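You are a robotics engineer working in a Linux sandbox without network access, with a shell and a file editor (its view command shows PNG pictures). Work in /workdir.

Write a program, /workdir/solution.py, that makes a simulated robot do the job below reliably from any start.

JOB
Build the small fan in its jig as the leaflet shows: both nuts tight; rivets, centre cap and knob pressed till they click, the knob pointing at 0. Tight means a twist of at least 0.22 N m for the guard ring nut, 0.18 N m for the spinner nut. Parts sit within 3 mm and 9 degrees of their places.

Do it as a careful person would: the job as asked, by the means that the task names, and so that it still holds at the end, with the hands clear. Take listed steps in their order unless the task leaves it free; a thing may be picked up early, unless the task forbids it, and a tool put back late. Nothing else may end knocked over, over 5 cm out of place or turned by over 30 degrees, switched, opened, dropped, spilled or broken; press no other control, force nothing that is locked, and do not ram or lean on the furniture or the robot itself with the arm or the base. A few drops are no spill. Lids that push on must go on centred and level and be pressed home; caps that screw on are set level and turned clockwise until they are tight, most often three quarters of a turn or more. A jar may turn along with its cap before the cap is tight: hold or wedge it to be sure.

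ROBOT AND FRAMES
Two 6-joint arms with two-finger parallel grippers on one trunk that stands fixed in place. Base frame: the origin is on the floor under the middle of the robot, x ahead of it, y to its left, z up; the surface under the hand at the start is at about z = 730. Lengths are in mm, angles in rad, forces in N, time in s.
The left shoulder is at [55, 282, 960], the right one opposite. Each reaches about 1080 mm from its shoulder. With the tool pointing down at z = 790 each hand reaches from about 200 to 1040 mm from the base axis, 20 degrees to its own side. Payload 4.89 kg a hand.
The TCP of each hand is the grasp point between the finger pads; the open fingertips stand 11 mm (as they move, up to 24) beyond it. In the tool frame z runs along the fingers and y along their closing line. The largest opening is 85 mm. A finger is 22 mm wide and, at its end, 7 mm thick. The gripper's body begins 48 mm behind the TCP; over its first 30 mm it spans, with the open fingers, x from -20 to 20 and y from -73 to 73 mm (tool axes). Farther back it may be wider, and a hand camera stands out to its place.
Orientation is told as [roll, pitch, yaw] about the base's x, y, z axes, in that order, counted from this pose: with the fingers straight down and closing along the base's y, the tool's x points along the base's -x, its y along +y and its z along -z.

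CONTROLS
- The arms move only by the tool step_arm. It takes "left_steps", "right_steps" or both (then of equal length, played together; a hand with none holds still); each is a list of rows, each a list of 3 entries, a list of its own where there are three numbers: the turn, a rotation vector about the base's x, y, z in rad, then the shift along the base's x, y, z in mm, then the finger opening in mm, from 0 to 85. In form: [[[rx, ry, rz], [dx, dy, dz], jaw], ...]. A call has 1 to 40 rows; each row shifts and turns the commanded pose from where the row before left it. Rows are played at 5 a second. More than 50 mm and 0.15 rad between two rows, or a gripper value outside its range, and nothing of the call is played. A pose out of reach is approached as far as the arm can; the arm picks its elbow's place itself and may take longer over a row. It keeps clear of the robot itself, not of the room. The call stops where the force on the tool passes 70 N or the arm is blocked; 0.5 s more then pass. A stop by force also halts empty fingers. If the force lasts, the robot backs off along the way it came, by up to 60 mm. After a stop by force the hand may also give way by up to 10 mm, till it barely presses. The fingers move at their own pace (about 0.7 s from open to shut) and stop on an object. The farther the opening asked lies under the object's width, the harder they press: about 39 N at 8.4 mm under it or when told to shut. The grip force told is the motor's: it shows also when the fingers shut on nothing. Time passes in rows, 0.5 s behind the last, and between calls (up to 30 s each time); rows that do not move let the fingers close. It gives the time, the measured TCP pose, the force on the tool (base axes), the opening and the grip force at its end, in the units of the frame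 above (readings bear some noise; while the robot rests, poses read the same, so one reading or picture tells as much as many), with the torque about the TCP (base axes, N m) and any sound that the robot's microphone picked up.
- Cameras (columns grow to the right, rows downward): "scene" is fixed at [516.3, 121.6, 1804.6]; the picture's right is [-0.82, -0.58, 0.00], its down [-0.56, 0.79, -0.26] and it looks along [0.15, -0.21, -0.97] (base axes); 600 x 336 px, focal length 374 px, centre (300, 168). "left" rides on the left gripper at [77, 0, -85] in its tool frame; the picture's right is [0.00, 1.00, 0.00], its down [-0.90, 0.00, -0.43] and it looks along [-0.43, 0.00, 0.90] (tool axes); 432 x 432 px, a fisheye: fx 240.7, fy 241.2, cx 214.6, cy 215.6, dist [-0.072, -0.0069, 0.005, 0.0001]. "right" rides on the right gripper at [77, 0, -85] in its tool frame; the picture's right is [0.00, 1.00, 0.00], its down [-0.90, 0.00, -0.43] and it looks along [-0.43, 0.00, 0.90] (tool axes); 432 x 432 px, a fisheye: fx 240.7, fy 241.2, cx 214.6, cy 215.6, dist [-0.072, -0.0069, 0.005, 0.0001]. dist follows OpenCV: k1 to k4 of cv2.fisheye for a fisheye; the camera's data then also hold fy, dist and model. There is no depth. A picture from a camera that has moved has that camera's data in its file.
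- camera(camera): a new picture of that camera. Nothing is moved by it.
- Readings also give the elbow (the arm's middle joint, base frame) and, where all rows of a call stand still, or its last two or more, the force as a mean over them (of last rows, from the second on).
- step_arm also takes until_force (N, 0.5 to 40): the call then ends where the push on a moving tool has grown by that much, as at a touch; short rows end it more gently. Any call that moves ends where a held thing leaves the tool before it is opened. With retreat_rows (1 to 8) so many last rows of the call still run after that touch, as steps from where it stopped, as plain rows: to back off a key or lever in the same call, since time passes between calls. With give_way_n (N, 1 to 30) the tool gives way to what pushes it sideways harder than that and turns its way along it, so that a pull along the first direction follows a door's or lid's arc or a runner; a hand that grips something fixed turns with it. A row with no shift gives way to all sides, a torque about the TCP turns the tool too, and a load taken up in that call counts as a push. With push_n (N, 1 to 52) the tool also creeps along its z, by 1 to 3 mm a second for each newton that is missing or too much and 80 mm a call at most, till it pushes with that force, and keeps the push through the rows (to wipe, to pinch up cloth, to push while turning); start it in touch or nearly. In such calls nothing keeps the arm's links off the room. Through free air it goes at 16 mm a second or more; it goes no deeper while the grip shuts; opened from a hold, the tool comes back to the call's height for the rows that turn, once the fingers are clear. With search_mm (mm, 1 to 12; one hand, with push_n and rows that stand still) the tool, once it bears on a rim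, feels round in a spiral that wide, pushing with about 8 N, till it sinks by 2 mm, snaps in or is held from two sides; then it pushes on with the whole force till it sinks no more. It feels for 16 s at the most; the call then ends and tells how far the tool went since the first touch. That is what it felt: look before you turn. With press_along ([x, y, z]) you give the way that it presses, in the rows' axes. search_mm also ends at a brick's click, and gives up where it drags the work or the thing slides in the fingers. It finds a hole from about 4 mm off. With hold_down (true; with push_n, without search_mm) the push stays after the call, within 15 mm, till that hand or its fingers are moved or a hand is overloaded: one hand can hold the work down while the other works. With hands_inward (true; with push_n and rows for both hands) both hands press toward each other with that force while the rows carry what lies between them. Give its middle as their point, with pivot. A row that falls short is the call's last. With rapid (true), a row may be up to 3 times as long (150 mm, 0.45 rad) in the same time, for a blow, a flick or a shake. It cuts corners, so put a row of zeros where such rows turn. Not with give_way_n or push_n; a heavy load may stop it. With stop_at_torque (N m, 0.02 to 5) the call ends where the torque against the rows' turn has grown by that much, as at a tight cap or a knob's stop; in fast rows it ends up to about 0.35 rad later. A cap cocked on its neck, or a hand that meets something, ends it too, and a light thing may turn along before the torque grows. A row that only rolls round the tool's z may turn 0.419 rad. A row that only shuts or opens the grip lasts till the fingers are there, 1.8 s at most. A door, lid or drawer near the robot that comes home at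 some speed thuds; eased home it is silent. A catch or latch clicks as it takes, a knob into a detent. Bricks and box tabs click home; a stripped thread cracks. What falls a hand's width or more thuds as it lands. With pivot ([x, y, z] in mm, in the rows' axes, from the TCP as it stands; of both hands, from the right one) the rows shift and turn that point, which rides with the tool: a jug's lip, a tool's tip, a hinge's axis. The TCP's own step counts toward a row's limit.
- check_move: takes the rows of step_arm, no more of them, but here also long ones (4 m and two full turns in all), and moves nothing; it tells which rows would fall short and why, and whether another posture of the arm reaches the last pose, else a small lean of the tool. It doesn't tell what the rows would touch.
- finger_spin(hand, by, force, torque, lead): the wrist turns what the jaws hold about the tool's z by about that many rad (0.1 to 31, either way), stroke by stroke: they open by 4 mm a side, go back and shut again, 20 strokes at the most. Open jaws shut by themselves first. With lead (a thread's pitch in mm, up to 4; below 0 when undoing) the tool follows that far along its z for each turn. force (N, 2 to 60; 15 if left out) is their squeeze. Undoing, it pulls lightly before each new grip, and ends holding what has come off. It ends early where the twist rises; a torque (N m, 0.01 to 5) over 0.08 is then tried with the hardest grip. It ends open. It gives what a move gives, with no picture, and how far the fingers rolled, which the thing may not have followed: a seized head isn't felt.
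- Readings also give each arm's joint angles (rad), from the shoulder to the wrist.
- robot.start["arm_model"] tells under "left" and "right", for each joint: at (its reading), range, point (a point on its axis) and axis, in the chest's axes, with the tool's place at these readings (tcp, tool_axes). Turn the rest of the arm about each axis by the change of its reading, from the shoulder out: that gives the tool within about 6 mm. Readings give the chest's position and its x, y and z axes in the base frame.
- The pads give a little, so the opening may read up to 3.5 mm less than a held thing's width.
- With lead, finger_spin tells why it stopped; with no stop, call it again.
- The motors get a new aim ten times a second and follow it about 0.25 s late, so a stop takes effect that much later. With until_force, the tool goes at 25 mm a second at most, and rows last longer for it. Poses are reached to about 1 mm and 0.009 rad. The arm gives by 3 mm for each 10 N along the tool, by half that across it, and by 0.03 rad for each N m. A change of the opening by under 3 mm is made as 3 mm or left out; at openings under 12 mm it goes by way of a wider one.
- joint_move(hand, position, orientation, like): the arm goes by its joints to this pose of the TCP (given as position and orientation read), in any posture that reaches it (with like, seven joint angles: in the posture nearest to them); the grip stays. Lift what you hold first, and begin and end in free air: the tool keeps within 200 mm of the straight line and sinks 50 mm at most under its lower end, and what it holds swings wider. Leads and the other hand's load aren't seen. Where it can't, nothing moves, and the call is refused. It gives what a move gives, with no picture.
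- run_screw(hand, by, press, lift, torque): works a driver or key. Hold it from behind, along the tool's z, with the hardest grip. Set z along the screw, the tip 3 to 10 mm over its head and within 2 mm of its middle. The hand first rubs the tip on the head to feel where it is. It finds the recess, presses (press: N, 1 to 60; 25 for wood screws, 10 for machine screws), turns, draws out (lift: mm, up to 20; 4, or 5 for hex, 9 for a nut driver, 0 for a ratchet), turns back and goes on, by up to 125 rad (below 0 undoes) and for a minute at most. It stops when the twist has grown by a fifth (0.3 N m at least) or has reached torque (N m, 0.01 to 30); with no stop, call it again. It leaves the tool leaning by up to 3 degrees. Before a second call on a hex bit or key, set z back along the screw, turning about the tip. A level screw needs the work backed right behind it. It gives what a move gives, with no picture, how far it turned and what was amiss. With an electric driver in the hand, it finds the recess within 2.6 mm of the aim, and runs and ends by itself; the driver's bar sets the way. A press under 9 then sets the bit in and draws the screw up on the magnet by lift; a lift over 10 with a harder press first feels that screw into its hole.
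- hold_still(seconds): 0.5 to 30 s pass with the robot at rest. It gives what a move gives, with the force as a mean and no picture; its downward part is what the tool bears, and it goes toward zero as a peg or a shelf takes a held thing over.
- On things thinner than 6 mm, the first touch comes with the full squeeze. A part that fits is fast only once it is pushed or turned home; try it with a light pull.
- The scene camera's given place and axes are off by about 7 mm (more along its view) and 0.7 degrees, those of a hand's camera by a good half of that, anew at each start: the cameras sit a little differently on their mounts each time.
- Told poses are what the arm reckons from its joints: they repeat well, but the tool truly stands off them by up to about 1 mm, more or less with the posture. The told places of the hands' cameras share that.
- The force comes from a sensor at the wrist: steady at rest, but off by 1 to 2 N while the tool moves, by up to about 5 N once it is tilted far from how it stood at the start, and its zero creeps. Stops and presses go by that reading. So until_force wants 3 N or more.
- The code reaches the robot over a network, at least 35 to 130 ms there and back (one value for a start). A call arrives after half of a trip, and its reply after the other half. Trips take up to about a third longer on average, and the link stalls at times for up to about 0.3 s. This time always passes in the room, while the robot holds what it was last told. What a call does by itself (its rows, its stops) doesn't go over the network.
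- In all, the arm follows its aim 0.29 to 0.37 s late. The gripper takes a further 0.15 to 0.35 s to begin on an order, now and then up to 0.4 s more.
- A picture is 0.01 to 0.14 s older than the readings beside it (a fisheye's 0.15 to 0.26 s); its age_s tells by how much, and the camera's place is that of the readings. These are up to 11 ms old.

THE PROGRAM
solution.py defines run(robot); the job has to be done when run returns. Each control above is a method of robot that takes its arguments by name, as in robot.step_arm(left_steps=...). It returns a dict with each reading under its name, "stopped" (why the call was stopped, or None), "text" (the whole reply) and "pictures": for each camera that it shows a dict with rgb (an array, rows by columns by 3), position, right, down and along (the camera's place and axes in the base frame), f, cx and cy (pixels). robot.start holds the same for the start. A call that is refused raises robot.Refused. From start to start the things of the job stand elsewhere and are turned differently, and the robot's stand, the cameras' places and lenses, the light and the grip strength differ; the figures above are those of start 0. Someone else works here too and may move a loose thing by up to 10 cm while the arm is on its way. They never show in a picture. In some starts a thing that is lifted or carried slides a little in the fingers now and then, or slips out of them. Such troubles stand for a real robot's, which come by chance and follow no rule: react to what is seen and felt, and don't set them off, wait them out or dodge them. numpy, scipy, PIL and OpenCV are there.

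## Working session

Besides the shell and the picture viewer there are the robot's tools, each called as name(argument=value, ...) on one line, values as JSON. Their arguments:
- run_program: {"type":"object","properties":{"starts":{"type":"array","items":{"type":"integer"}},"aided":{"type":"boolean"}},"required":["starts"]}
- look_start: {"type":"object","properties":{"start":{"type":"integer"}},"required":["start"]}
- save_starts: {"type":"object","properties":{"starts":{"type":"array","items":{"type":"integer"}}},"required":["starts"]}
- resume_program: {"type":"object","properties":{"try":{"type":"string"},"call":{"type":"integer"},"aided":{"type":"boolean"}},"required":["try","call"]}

Start 0 reads:
time: 0.0
left_position: [680.3, 265.1, 1008.8]
left_orientation: [0.0, 0.0, 0.002]
left_wrist_force: [0.0, 0.0, 0.0]
left_torque: [0.0, 0.0, 0.0]
left_grip_width: 85.2
left_finger_force: 0.0
left_joint angles: [0.033, 0.356, 0.0, 1.492, 1.85, 1.571, 0.037]
left_elbow: [208.0, 408.1, 1358.0]
right_position: [587.1, -321.7, 1038.3]
right_orientation: [0.0, 0.0, 0.0]
right_wrist_force: [0.0, 0.0, 0.0]
right_torque: [0.0, 0.0, 0.0]
right_grip_width: 85.2
right_finger_force: 0.0
right_joint angles: [-0.07, 0.096, 0.0, 1.74, 1.836, 1.571, -0.07]
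right_elbow: [101.0, -416.1, 1383.1]
chest position: [-0.0, -0.0, 959.8]
chest axes: [[1.0, 0.0004, 0.0], [-0.0004, 1.0, 0.0], [0.0, 0.0, 1.0]]
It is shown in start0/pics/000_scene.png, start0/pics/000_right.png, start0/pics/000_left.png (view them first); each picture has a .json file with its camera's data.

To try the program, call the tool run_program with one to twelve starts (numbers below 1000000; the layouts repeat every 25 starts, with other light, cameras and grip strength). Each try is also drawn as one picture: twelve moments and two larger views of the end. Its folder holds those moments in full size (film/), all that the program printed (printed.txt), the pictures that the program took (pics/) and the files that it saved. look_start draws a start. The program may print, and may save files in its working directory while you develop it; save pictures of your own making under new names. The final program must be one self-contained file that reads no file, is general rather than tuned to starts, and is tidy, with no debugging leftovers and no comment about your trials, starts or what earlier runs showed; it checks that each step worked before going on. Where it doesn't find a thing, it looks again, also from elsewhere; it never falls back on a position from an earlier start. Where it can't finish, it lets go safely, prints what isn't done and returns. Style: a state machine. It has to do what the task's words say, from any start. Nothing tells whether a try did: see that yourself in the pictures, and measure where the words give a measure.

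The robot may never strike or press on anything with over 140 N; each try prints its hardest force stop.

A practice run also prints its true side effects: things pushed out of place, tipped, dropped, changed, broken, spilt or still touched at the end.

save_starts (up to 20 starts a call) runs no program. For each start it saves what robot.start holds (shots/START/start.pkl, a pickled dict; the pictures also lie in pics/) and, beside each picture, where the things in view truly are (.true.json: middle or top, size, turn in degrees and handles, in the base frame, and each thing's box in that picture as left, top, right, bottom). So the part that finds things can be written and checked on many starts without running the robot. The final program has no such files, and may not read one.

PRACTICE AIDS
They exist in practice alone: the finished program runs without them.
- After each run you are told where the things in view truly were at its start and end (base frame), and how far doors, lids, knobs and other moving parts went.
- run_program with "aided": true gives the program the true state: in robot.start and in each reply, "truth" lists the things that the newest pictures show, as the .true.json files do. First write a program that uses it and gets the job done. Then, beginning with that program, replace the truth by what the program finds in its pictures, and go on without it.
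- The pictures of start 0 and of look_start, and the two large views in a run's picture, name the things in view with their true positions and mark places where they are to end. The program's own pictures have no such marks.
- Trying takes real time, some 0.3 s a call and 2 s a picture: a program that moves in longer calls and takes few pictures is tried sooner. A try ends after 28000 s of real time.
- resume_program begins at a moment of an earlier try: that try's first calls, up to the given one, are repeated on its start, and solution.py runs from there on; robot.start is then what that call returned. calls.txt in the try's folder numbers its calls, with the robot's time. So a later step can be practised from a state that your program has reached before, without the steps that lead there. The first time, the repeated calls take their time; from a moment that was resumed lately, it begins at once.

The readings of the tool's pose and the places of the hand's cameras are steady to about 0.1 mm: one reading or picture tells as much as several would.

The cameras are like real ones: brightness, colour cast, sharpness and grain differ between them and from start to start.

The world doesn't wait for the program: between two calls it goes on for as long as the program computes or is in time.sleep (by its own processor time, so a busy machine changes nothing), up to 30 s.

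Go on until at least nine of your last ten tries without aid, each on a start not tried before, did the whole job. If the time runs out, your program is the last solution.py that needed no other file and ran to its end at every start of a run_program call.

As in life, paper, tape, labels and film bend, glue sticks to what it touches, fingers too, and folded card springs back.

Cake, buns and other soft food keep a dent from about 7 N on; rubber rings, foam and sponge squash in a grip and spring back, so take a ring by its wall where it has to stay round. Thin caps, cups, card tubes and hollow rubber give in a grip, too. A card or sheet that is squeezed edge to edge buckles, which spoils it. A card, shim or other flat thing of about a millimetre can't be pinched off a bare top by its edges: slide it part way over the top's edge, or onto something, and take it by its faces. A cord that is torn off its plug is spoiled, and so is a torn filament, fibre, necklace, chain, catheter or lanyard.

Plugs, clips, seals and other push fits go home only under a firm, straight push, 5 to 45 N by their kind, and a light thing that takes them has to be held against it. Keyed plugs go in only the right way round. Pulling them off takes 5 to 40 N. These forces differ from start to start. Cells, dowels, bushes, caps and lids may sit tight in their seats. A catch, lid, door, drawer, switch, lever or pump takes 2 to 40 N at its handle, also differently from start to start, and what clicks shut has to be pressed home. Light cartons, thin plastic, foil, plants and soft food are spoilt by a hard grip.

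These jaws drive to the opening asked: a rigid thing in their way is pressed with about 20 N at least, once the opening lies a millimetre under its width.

```bash
cd /workdir; ls -laR . | head -50; cat start0/pics/*.json | head -150; nproc; python3 -V
```

```text
.:
total 16
drwxr-xr-x  4 agent agent 4096 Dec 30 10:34 .
drwxr-xr-x 22 root  root  4096 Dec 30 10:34 ..
drwxr-xr-x  2 agent agent 4096 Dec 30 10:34 pics
drwxr-xr-x  3 agent agent 4096 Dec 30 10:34 start0

./pics:
total 8
drwxr-xr-x 2 agent agent 4096 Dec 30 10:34 .
drwxr-xr-x 4 agent agent 4096 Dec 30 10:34 ..

./start0:
total 12
drwxr-xr-x 3 agent agent 4096 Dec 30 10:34 .
drwxr-xr-x 4 agent agent 4096 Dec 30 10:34 ..
drwxr-xr-x 2 agent agent 4096 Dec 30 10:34 pics

./start0/pics:
total 924
drwxr-xr-x 2 agent agent   4096 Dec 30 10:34 .
drwxr-xr-x 3 agent agent   4096 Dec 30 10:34 ..
-rw-r--r-- 1 agent agent    266 Jan  1  1970 000_left.json
-rw-r--r-- 1 agent agent 284825 Jan  1  1970 000_left.png
-rw-r--r-- 1 agent agent    269 Jan  1  1970 000_right.json
-rw-r--r-- 1 agent agent 287826 Jan  1  1970 000_right.png
-rw-r--r-- 1 agent agent    197 Jan  1  1970 000_scene.json
-rw-r--r-- 1 agent agent 346277 Jan  1  1970 000_scene.png
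{"position": [603.2, 264.8, 1094.1], "right": [-0.0027, 1.0, -0.0], "down": [0.9024, 0.0025, 0.4309], "along": [0.4309, 0.0011, -0.9024], "f": 240.7, "cx": 214.6, "cy": 215.6, "fy": 241.2, "dist": [-0.072, -0.0069, 0.005, 0.0001], "model": "fisheye", "age_s": 0.207}{"position": [511.0, -322.9, 1123.1], "right": [-0.0013, 1.0, 0.0006], "down": [0.9024, 0.0009, 0.4308], "along": [0.4308, 0.0011, -0.9024], "f": 240.7, "cx": 214.6, "cy": 215.6, "fy": 241.2, "dist": [-0.072, -0.0069, 0.005, 0.0001], "model": "fisheye", "age_s": 0.202}{"position": [516.3, 121.6, 1804.6], "right": [-0.8181, -0.5751, 0.0], "down": [-0.5553, 0.7898, -0.2606], "along": [0.1499, -0.2132, -0.9655], "f": 374.3, "cx": 300.0, "cy": 168.0, "age_s": 0.042}2
Python 3.13.15
```

View /workdir/start0/pics/000_scene.png

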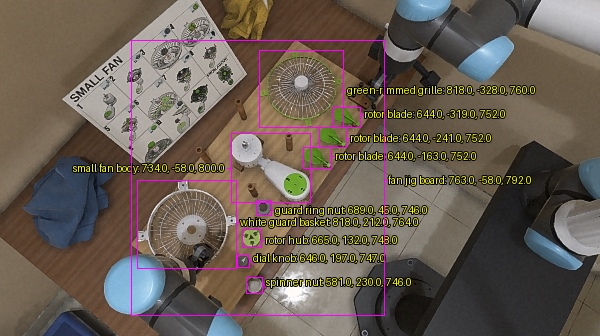

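View /workdir/start0/pics/000_right.png

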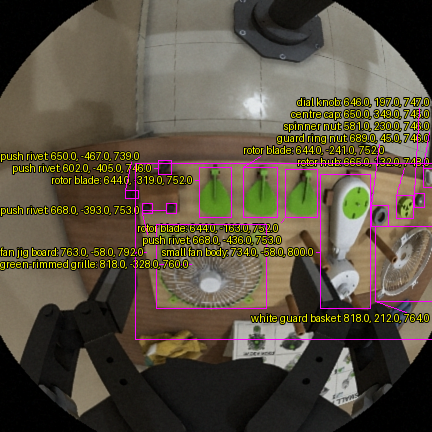

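View /workdir/start0/pics/000_left.png

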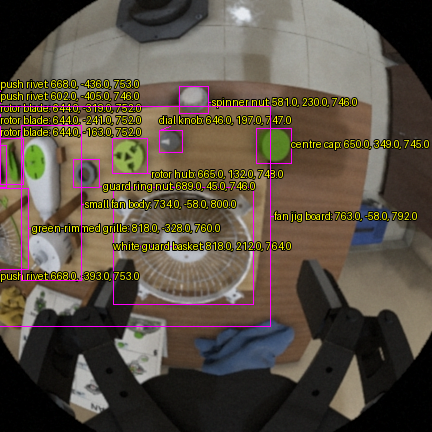

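save_starts(starts=[0,1,2,3,4,5,6,7,8,9,10,11,12,13,14,15,16,17,18,19])

```text
shots/0: start.pkl, pics/000_scene.true.json, pics/000_right.true.json, pics/000_left.true.json
shots/1: start.pkl, pics/000_scene.true.json, pics/000_right.true.json, pics/000_left.true.json
shots/2: start.pkl, pics/000_scene.true.json, pics/000_right.true.json, pics/000_left.true.json
shots/3: start.pkl, pics/000_scene.true.json, pics/000_right.true.json, pics/000_left.true.json
shots/4: start.pkl, pics/000_scene.true.json, pics/000_right.true.json, pics/000_left.true.json
shots/5: start.pkl, pics/000_scene.true.json, pics/000_right.true.json, pics/000_left.true.json
shots/6: start.pkl, pics/000_scene.true.json, pics/000_right.true.json, pics/000_left.true.json
shots/7: start.pkl, pics/000_scene.true.json, pics/000_right.true.json, pics/000_left.true.json
shots/8: start.pkl, pics/000_scene.true.json, pics/000_right.true.json, pics/000_left.true.json
shots/9: start.pkl, pics/000_scene.true.json, pics/000_right.true.json, pics/000_left.true.json
shots/10: start.pkl, pics/000_scene.true.json, pics/000_right.true.json, pics/000_left.true.json
shots/11: start.pkl, pics/000_scene.true.json, pics/000_right.true.json, pics/000_left.true.json
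shots/12: start.pkl, pics/000_scene.true.json, pics/000_right.true.json, pics/000_left.true.json
shots/13: start.pkl, pics/000_scene.true.json, pics/000_right.true.json, pics/000_left.true.json
shots/14: start.pkl, pics/000_scene.true.json, pics/000_right.true.json, pics/000_left.true.json
shots/15: start.pkl, pics/000_scene.true.json, pics/000_right.true.json, pics/000_left.true.json
shots/16: start.pkl, pics/000_scene.true.json, pics/000_right.true.json, pics/000_left.true.json
shots/17: start.pkl, pics/000_scene.true.json, pics/000_right.true.json, pics/000_left.true.json
shots/18: start.pkl, pics/000_scene.true.json, pics/000_right.true.json, pics/000_left.true.json
shots/19: start.pkl, pics/000_scene.true.json, pics/000_right.true.json, pics/000_left.true.json
```

look_start(start=1)

```text
time: 0.0
left_position: [539.5, 251.0, 1073.7]
left_orientation: [0.0, 0.0, 0.002]
left_wrist_force: [0.0, 0.0, 0.0]
left_torque: [0.0, 0.0, 0.0]
left_grip_width: 85.2
left_finger_force: 0.0
left_joint angles: [0.072, 0.01, 0.0, 1.738, 1.749, 1.571, 0.073]
left_elbow: [63.9, 413.1, 1385.0]
right_position: [506.3, -240.1, 1042.8]
right_orientation: [0.0, -0.004, -0.002]
right_wrist_force: [0.0, 0.0, 0.0]
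right_torque: [0.0, 0.0, 0.0]
right_grip_width: 85.2
right_finger_force: 0.0
right_joint angles: [0.101, -0.04, 0.0, 1.869, 1.833, 1.571, 0.103]
right_elbow: [42.0, -415.1, 1385.0]
chest position: [-0.1, -0.0, 960.1]
chest axes: [[1.0, 0.0, 0.0], [0.0, 1.0, 0.0], [0.0, 0.0, 1.0]]
pictures: runs/002_start1/pics/000_scene.png, runs/002_start1/pics/000_right.png, runs/002_start1/pics/000_left.png
```

```bash
cd /workdir; ls -R shots/0 runs; cat shots/0/pics/000_scene.true.json; echo; cat shots/0/pics/000_right.true.json; python3 -c "
import pickle
d=pickle.load(open('shots/0/start.pkl','rb'))
for k,v in d.items():
    if k=='pictures':
        for c,p in v.items(): print(c,{a:(b if a!='rgb' else b.shape) for a,b in p.items()})
    else: print(k,':',v)
"
```

```text
runs:
002_start1

runs/002_start1:
pics

runs/002_start1/pics:
000_left.json
000_left.png
000_right.json
000_right.png
000_scene.json
000_scene.png

shots/0:
pics
start.pkl

shots/0/pics:
000_left.json
000_left.png
000_left.true.json
000_right.json
000_right.png
000_right.true.json
000_scene.json
000_scene.png
000_scene.true.json
{"time_s": 0.0, "things": [{"name": "white guard basket", "centre": [818.0, 212.0, 764.0], "size": [218.0, 218.0, 50.0], "yaw": -90.0, "tilt": 0, "foot_top_z": [739.0, 789.0], "box": [137, 180, 236, 268]}, {"name": "rotor hub", "centre": [665.0, 132.0, 748.0], "size": [49.0, 49.0, 18.0], "yaw": -73.0, "tilt": 0, "foot_top_z": [739.0, 757.0], "box": [242, 229, 261, 247]}, {"name": "rotor blade", "centre": [644.0, -163.0, 752.0], "size": [84.0, 56.0, 21.0], "yaw": 0.0, "tilt": 0, "foot_top_z": [741.0, 762.0], "box": [303, 147, 331, 168]}, {"name": "rotor blade", "centre": [644.0, -241.0, 752.0], "size": [84.0, 56.0, 21.0], "yaw": 0.0, "tilt": 0, "foot_top_z": [741.0, 762.0], "box": [319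, 127, 346, 147]}, {"name": "rotor blade", "centre": [644.0, -319.0, 752.0], "size": [84.0, 56.0, 21.0], "yaw": 0.0, "tilt": 0, "foot_top_z": [741.0, 762.0], "box": [333, 107, 360, 127]}, {"name": "green-rimmed grille", "centre": [818.0, -328.0, 760.0], "size": [218.0, 218.0, 43.0], "yaw": -90.0, "tilt": 0, "foot_top_z": [739.0, 782.0], "box": [259, 50, 343, 127]}, {"name": "guard ring nut", "centre": [689.0, 45.0, 746.0], "size": [44.0, 44.0, 14.0], "yaw": 179.0, "tilt": 0, "foot_top_z": [739.0, 753.0], "box": [256, 200, 271, 215]}, {"name": "spinner nut", "centre": [581.0, 230.0, 746.0], "size": [42.0, 42.0, 21.0], "yaw": -12.0, "tilt": 18, "foot_top_z": [729.0, 764.0], "box": [246, 277, 262, 293]}, {"name": "push rivet", "centre": [602.0, -405.0, 746.0], "size": [14.0, 14.0, 24.0], "yaw": 52.0, "tilt": 91, "foot_top_z": [738.0, 754.0]}, {"name": "push rivet", "centre": [668.0, -393.0, 753.0], "size": [14.0, 14.0, 24.0], "yaw": -90.0, "tilt": 0, "foot_top_z": [741.0, 765.0]}, {"name": "push rivet", "centre": [650.0, -467.0, 739.0], "size": [14.0, 14.0, 24.0], "yaw": -57.0, "tilt": 105, "foot_top_z": [729.0, 750.0]}, {"name": "push rivet", "centre": [668.0, -436.0, 753.0], "size": [14.0, 14.0, 24.0], "yaw": -90.0, "tilt": 0, "foot_top_z": [741.0, 765.0]}, {"name": "centre cap", "centre": [650.0, 349.0, 745.0], "size": [49.0, 49.0, 16.0], "yaw": 15.0, "tilt": 18, "foot_top_z": [728.0, 762.0]}, {"name": "dial knob", "centre": [646.0, 197.0, 747.0], "size": [32.0, 32.0, 16.0], "yaw": 177.0, "tilt": 0, "foot_top_z": [739.0, 755.0], "box": [237, 255, 249, 267]}, {"name": "small fan body", "centre": [734.0, -58.0, 800.0], "size": [87.0, 254.0, 122.0], "yaw": -90.0, "tilt": 0, "foot_top_z": [739.0, 860.0], "box": [231, 133, 310, 202]}, {"name": "fan jig board", "centre": [763.0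, -58.0, 792.0], "size": [800.0, 340.0, 125.0], "yaw": -90.0, "tilt": 0, "foot_top_z": [730.0, 855.0], "box": [131, 40, 384, 315]}]}
{"time_s": 0.0, "things": [{"name": "white guard basket", "centre": [818.0, 212.0, 764.0], "size": [218.0, 218.0, 50.0], "yaw": -90.0, "tilt": 0, "foot_top_z": [739.0, 789.0], "box": [375, 226, 438, 301]}, {"name": "rotor hub", "centre": [665.0, 132.0, 748.0], "size": [49.0, 49.0, 18.0], "yaw": -73.0, "tilt": 0, "foot_top_z": [739.0, 757.0], "box": [396, 195, 413, 218]}, {"name": "rotor blade", "centre": [644.0, -163.0, 752.0], "size": [84.0, 56.0, 21.0], "yaw": 0.0, "tilt": 0, "foot_top_z": [741.0, 762.0], "box": [285, 169, 317, 217]}, {"name": "rotor blade", "centre": [644.0, -241.0, 752.0], "size": [84.0, 56.0, 21.0], "yaw": 0.0, "tilt": 0, "foot_top_z": [741.0, 762.0], "box": [243, 167, 277, 217]}, {"name": "rotor blade", "centre": [644.0, -319.0, 752.0], "size": [84.0, 56.0, 21.0], "yaw": 0.0, "tilt": 0, "foot_top_z": [741.0, 762.0], "box": [199, 167, 231, 217]}, {"name": "green-rimmed grille", "centre": [818.0, -328.0, 760.0], "size": [218.0, 218.0, 43.0], "yaw": -90.0, "tilt": 0, "foot_top_z": [739.0, 782.0], "box": [156, 224, 266, 308]}, {"name": "guard ring nut", "centre": [689.0, 45.0, 746.0], "size": [44.0, 44.0, 14.0], "yaw": 179.0, "tilt": 0, "foot_top_z": [739.0, 753.0], "box": [371, 205, 388, 226]}, {"name": "spinner nut", "centre": [581.0, 230.0, 746.0], "size": [42.0, 42.0, 21.0], "yaw": -12.0, "tilt": 18, "foot_top_z": [729.0, 764.0], "box": [423, 168, 435, 187]}, {"name": "push rivet", "centre": [602.0, -405.0, 746.0], "size": [14.0, 14.0, 24.0], "yaw": 52.0, "tilt": 91, "foot_top_z": [738.0, 754.0], "box": [158, 160, 171, 174]}, {"name": "push rivet", "centre": [668.0, -393.0, 753.0], "size": [14.0, 14.0, 24.0], "yaw": -90.0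, "tilt": 0, "foot_top_z": [741.0, 765.0], "box": [166, 203, 176, 213]}, {"name": "push rivet", "centre": [650.0, -467.0, 739.0], "size": [14.0, 14.0, 24.0], "yaw": -57.0, "tilt": 105, "foot_top_z": [729.0, 750.0], "box": [125, 190, 138, 198]}, {"name": "push rivet", "centre": [668.0, -436.0, 753.0], "size": [14.0, 14.0, 24.0], "yaw": -90.0, "tilt": 0, "foot_top_z": [741.0, 765.0], "box": [142, 203, 152, 213]}, {"name": "centre cap", "centre": [650.0, 349.0, 745.0], "size": [49.0, 49.0, 16.0], "yaw": 15.0, "tilt": 18, "foot_top_z": [728.0, 762.0], "box": [437, 194, 446, 212]}, {"name": "dial knob", "centre": [646.0, 197.0, 747.0], "size": [32.0, 32.0, 16.0], "yaw": 177.0, "tilt": 0, "foot_top_z": [739.0, 755.0], "box": [414, 193, 424, 207]}, {"name": "small fan body", "centre": [734.0, -58.0, 800.0], "size": [87.0, 254.0, 122.0], "yaw": -90.0, "tilt": 0, "foot_top_z": [739.0, 860.0], "box": [320, 174, 370, 308]}, {"name": "fan jig board", "centre": [763.0, -58.0, 792.0], "size": [800.0, 340.0, 125.0], "yaw": -90.0, "tilt": 0, "foot_top_z": [730.0, 855.0], "box": [135, 163, 443, 339]}]}stopped : None
text : time: 0.0
left_position: [680.3, 265.1, 1008.8]
left_orientation: [0.0, 0.0, 0.002]
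left_wrist_force: [0.0, 0.0, 0.0]
left_torque: [0.0, 0.0, 0.0]
left_grip_width: 85.2
left_finger_force: 0.0
left_joint angles: [0.033, 0.356, 0.0, 1.492, 1.85, 1.571, 0.037]
left_elbow: [208.0, 408.1, 1358.0]
right_position: [587.1, -321.7, 1038.3]
right_orientation: [0.0, 0.0, 0.0]
right_wrist_force: [0.0, 0.0, 0.0]
right_torque: [0.0, 0.0, 0.0]
right_grip_width: 85.2
right_finger_force: 0.0
right_joint angles: [-0.07, 0.096, 0.0, 1.74, 1.836, 1.571, -0.07]
right_elbow: [101.0, -416.1, 1383.1]
chest position: [-0.0, -0.0, 959.8]
chest axes: [[1.0, 0.0004, 0.0], [-0.0004, 1.0, 0.0], [0.0, 0.0, 1.0]]
time : 0.0
left_position : [680.3, 265.1, 1008.8]
left_orientation : [0.0, 0.0, 0.002]
left_wrist_force : [0.0, 0.0, 0.0]
left_torque : [0.0, 0.0, 0.0]
left_grip_width : 85.2
left_finger_force : 0.0
left_joint angles : [0.033, 0.356, 0.0, 1.492, 1.85, 1.571, 0.037]
left_elbow : [208.0, 408.1, 1358.0]
right_position : [587.1, -321.7, 1038.3]
right_orientation : [0.0, 0.0, 0.0]
right_wrist_force : [0.0, 0.0, 0.0]
right_torque : [0.0, 0.0, 0.0]
right_grip_width : 85.2
right_finger_force : 0.0
right_joint angles : [-0.07, 0.096, 0.0, 1.74, 1.836, 1.571, -0.07]
right_elbow : [101.0, -416.1, 1383.1]
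chest position : [-0.0, -0.0, 959.8]
chest axes : [[1.0, 0.0004, 0.0], [-0.0004, 1.0, 0.0], [0.0, 0.0, 1.0]]
scene {'position': array([ 516.3,  121.6, 1804.6]), 'right': array([-0.8181, -0.5751,  0.    ]), 'down': array([-0.5553,  0.7898, -0.2606]), 'along': array([ 0.1499, -0.2132, -0.9655]), 'f': 374.3, 'cx': 300.0, 'cy': 168.0, 'age_s': 0.042, 'rgb': (336, 600, 3)}
right {'position': array([ 511. , -322.9, 1123.1]), 'right': array([-1.3e-03,  1.0e+00,  6.0e-04]), 'down': array([9.024e-01, 9.000e-04, 4.308e-01]), 'along': array([ 0.4308,  0.0011, -0.9024]), 'f': 240.7, 'cx': 214.6, 'cy': 215.6, 'fy': 241.2, 'dist': array([-0.072 , -0.0069,  0.005 ,  0.0001]), 'model': 'fisheye', 'age_s': 0.202, 'rgb': (432, 432, 3)}
left {'position': array([ 603.2,  264.8, 1094.1]), 'right': array([-0.0027,  1.    , -0.    ]), 'down': array([0.9024, 0.0025, 0.4309]), 'along': array([ 0.4309,  0.0011, -0.9024]), 'f': 240.7, 'cx': 214.6, 'cy': 215.6, 'fy': 241.2, 'dist': array([-0.072 , -0.0069,  0.005 ,  0.0001]), 'model': 'fisheye', 'age_s': 0.207, 'rgb': (432, 432, 3)}
arm_model : {'left': {'at': [0.03386, 0.35622, 0.0, 1.49226, 1.84918, 1.57045, 0.03595], 'range': [[-2.96706, 2.96706], [-1.65806, 1.95477], [0.0, 0.0], [0.03491, 2.86234], [-1.15192, 4.76475], [-2.96706, 2.96706], [-3.05433, 3.05433]], 'point': [[60.0, 420.0, 0.0], [55.3, 282.1, 0.0], [55.3, 282.1, 0.0], [207.9, 408.0, 398.3], [584.7, 395.2, 290.8], [580.4, 268.3, 290.8], [680.4, 264.8, 190.9]], 'axis': [[0.0, 0.0, -1.0], [0.0339, 0.9994, 0.0], [0.0, 0.0, 0.0], [0.0339, 0.9994, 0.0], [-0.0339, -0.9994, 0.0], [0.9994, -0.0339, 0.0007], [-0.0007, 0.0003, 1.0]], 'slides': [False, False, False, False, False, False, False], 'tcp': [680.5, 264.8, 48.8], 'tool_axes': [[-1.0, -0.002, -0.0007], [-0.002, 1.0, -0.0003], [0.0007,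 -0.0003, -1.0]]}, 'right': {'at': [-0.06894, 0.09617, 0.0, 1.73974, 1.83609, 1.57045, -0.06946], 'range': [[-2.96706, 2.96706], [-1.65806, 1.95477], [0.0, 0.0], [0.03491, 2.86234], [-1.15192, 4.76475], [-2.96706, 2.96706], [-3.05433, 3.05433]], 'point': [[60.0, -420.0, 0.0], [69.5, -282.3, 0.0], [69.5, -282.3, 0.0], [101.2, -415.8, 423.0], [478.6, -441.9, 320.3], [487.4, -315.2, 320.3], [587.2, -322.1, 220.3]], 'axis': [[0.0, 0.0, 1.0], [0.0689, 0.9976, 0.0], [0.0, 0.0, 0.0], [0.0689, 0.9976, 0.0], [-0.0689, -0.9976, 0.0], [-0.9976, 0.0689, -0.0002], [0.0003, 0.0004, -1.0]], 'slides': [False, False, False, False, False, False, False], 'tcp': [587.2, -322.0, 78.3], 'tool_axes': [[-1.0, -0.0004, -0.0003], [-0.0004, 1.0, 0.0004], [0.0003, 0.0004, -1.0]]}}
```

View /workdir/runs/002_start1/pics/000_scene.png

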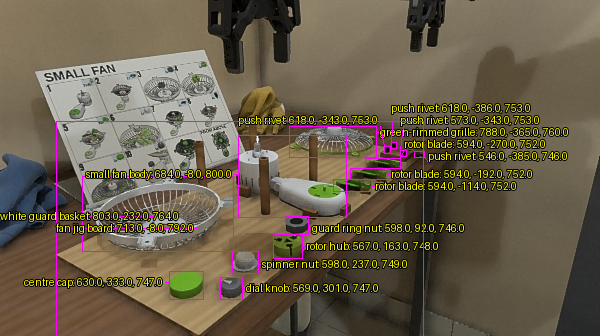

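```bash
cd /workdir; mkdir -p tmp; cat > tmp/mont.py <<'E'
import pickle, numpy as np, cv2, json
ims=[]
for s in range(20):
    d=pickle.load(open(f'shots/{s}/start.pkl','rb'))
    im=d['pictures']['scene']['rgb']
    print(s, im.shape, d['pictures']['scene']['position'], d['pictures']['left']['rgb'].shape, d['pictures']['left']['f'], d['left_position'], d['right_position'])
    im=cv2.resize(im,(500,280),interpolation=cv2.INTER_AREA).copy()
    cv2.putText(im,str(s),(5,20),0,0.7,(255,255,0),2)
    ims.append(im)
m=np.vstack([np.hstack(ims[i*4:i*4+4]) for i in range(5)])
cv2.imwrite('tmp/m.png',m[...,::-1])
E
python3 tmp/mont.py
```

```text
0 (336, 600, 3) [ 516.3  121.6 1804.6] (432, 432, 3) 240.7 [680.3, 265.1, 1008.8] [587.1, -321.7, 1038.3]
1 (336, 600, 3) [ 160.7  714.1 1171.7] (432, 432, 3) 240.7 [539.5, 251.0, 1073.7] [506.3, -240.1, 1042.8]
2 (336, 600, 3) [ 577.6   32.8 1895.4] (432, 432, 3) 240.7 [531.8, 335.6, 1034.0] [621.5, -248.3, 1067.2]
3 (336, 600, 3) [ 328.4  714.6 1442.5] (432, 432, 3) 240.7 [511.9, 227.9, 1101.1] [614.5, -217.0, 1049.2]
4 (336, 600, 3) [ 338.2   11.3 1787.7] (432, 432, 3) 240.7 [632.5, 279.4, 1088.3] [667.0, -282.4, 1024.6]
5 (336, 600, 3) [ 507.1 -209.6 1871. ] (432, 432, 3) 240.7 [627.1, 244.0, 1053.3] [511.6, -229.0, 1036.9]
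6 (336, 600, 3) [ 335.    34.4 1816.4] (432, 432, 3) 240.7 [615.1, 322.8, 1036.4] [632.0, -300.3, 1063.0]
7 (336, 600, 3) [ 333.   735.7 1492. ] (432, 432, 3) 240.7 [594.9, 203.1, 1102.4] [600.4, -196.2, 1002.5]
8 (336, 600, 3) [ 184.8  750.5 1114.4] (432, 432, 3) 240.7 [543.1, 136.3, 1097.9] [480.4, -288.3, 1092.4]
9 (336, 600, 3) [ 502.9 -127.8 1844.8] (432, 432, 3) 240.7 [571.4, 292.7, 1004.4] [525.2, -195.2, 1045.6]
10 (336, 600, 3) [ 449.2  727.7 1253.7] (432, 432, 3) 240.7 [610.6, 117.2, 1073.4] [536.3, -285.9, 1000.5]
11 (336, 600, 3) [ 382.6   15.  1834. ] (432, 432, 3) 240.7 [700.3, 327.9, 1041.5] [644.0, -318.2, 1046.7]
12 (336, 600, 3) [ 340.2  708.4 1446.5] (432, 432, 3) 240.7 [540.4, 277.5, 1103.7] [662.6, -271.6, 1026.6]
13 (336, 600, 3) [ 485.    -9.6 1905.3] (432, 432, 3) 240.7 [577.9, 305.2, 1039.8] [503.7, -245.6, 1085.9]
14 (336, 600, 3) [ 668.   858.7 1075.4] (432, 432, 3) 240.7 [641.8, 306.7, 1078.0] [665.4, -195.1, 1027.1]
15 (336, 600, 3) [ 590.2  -29.6 1913.9] (432, 432, 3) 240.7 [638.1, 321.2, 1066.6] [540.9, -145.3, 1095.0]
16 (336, 600, 3) [ 543.9    9.9 1890.2] (432, 432, 3) 240.7 [687.1, 296.4, 1031.0] [699.5, -315.9, 1002.7]
17 (336, 600, 3) [ 188.7  739.8 1410.4] (432, 432, 3) 240.7 [617.6, 323.0, 1078.3] [542.6, -140.9, 1028.3]
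18 (336, 600, 3) [  99.4  932.9 1552. ] (432, 432, 3) 240.7 [565.2, 184.8, 1042.7] [638.9, -364.3, 1062.3]
19 (336, 600, 3) [ 147.2  692.8 1215.2] (432, 432, 3) 240.7 [603.4, 359.3, 1080.8] [607.1, -249.6, 1067.1]
```

View /workdir/tmp/m.png

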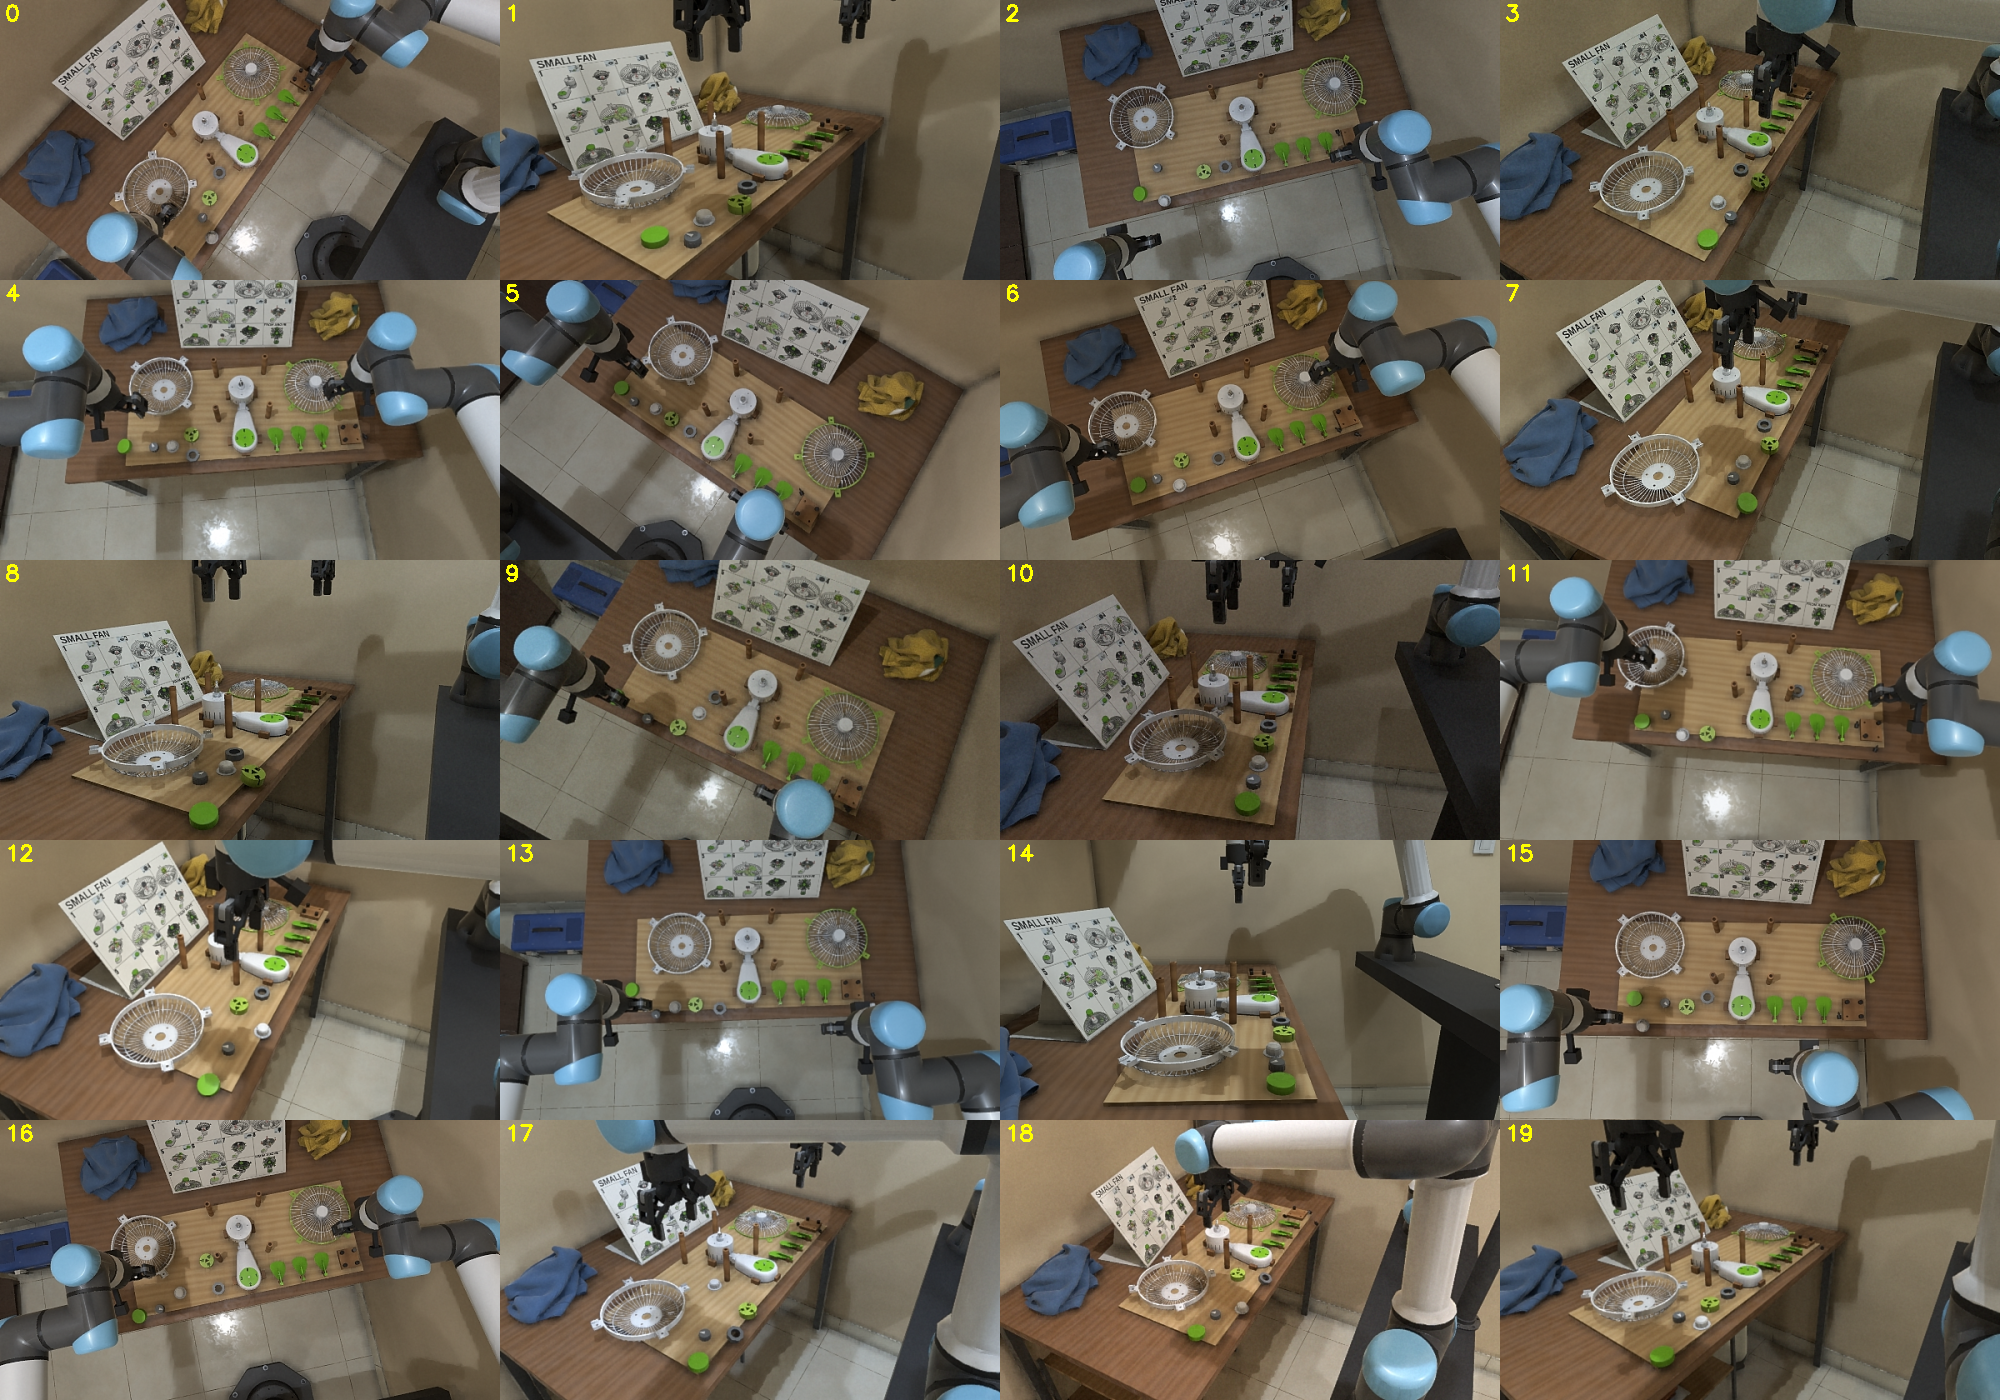

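save_starts(starts=[20,21,22,23,24,25,26])

```text
shots/20: start.pkl, pics/000_scene.true.json, pics/000_right.true.json, pics/000_left.true.json
shots/21: start.pkl, pics/000_scene.true.json, pics/000_right.true.json, pics/000_left.true.json
shots/22: start.pkl, pics/000_scene.true.json, pics/000_right.true.json, pics/000_left.true.json
shots/23: start.pkl, pics/000_scene.true.json, pics/000_right.true.json, pics/000_left.true.json
shots/24: start.pkl, pics/000_scene.true.json, pics/000_right.true.json, pics/000_left.true.json
shots/25: start.pkl, pics/000_scene.true.json, pics/000_right.true.json, pics/000_left.true.json
shots/26: start.pkl, pics/000_scene.true.json, pics/000_right.true.json, pics/000_left.true.json
```

```bash
cd /workdir; cat > tmp/tab.py <<'E'
import json,glob
import numpy as np
def truth(s):
    out=[]
    for c in ['scene','left','right']:
        for t in json.load(open(f'shots/{s}/pics/000_{c}.true.json'))['things']:
            if not any(o['name']==t['name'] and o['centre']==t['centre'] for o in out): out.append(t)
    return out
if __name__=='__main__':
  T={s:truth(s) for s in range(27)}
  for n in ['fan jig board','small fan body','white guard basket','green-rimmed grille','rotor blade','rotor hub','guard ring nut','spinner nut','centre cap','dial knob','push rivet']:
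    print(n)
    for s in range(27):
        b=[t for t in T[s] if t['name']=='fan jig board'][0]
        o=np.array(b['centre'])*[1,1,0] if n!='fan jig board' else np.zeros(3)
        print(' ',s,' | '.join('%d %d %d y%d t%d'%(*(np.array(t['centre'])-o),t['yaw'],t['tilt']) for t in T[s] if t['name']==n))
E
python3 tmp/tab.py
```

```text
fan jig board
  0 763 -58 792 y-90 t0
  1 713 -8 792 y-90 t0
  2 813 -8 792 y-90 t0
  3 763 -8 792 y-90 t0
  4 763 -8 792 y-90 t0
  5 713 -8 792 y-90 t0
  6 713 -58 792 y-90 t0
  7 713 -58 792 y-90 t0
  8 663 -108 792 y-90 t0
  9 763 -8 792 y-90 t0
  10 663 -108 792 y-90 t0
  11 763 -8 792 y-90 t0
  12 713 -58 792 y-90 t0Traceback (most recent call last):
  File "/workdir/tmp/tab.py", line 14, in <module>
    b=[t for t in T[s] if t['name']=='fan jig board'][0]
      ~~~~~~~~~~~~~~~~~~~~~~~~~~~~~~~~~~~~~~~~~~~~~~~^^^
IndexError: list index out of range
```

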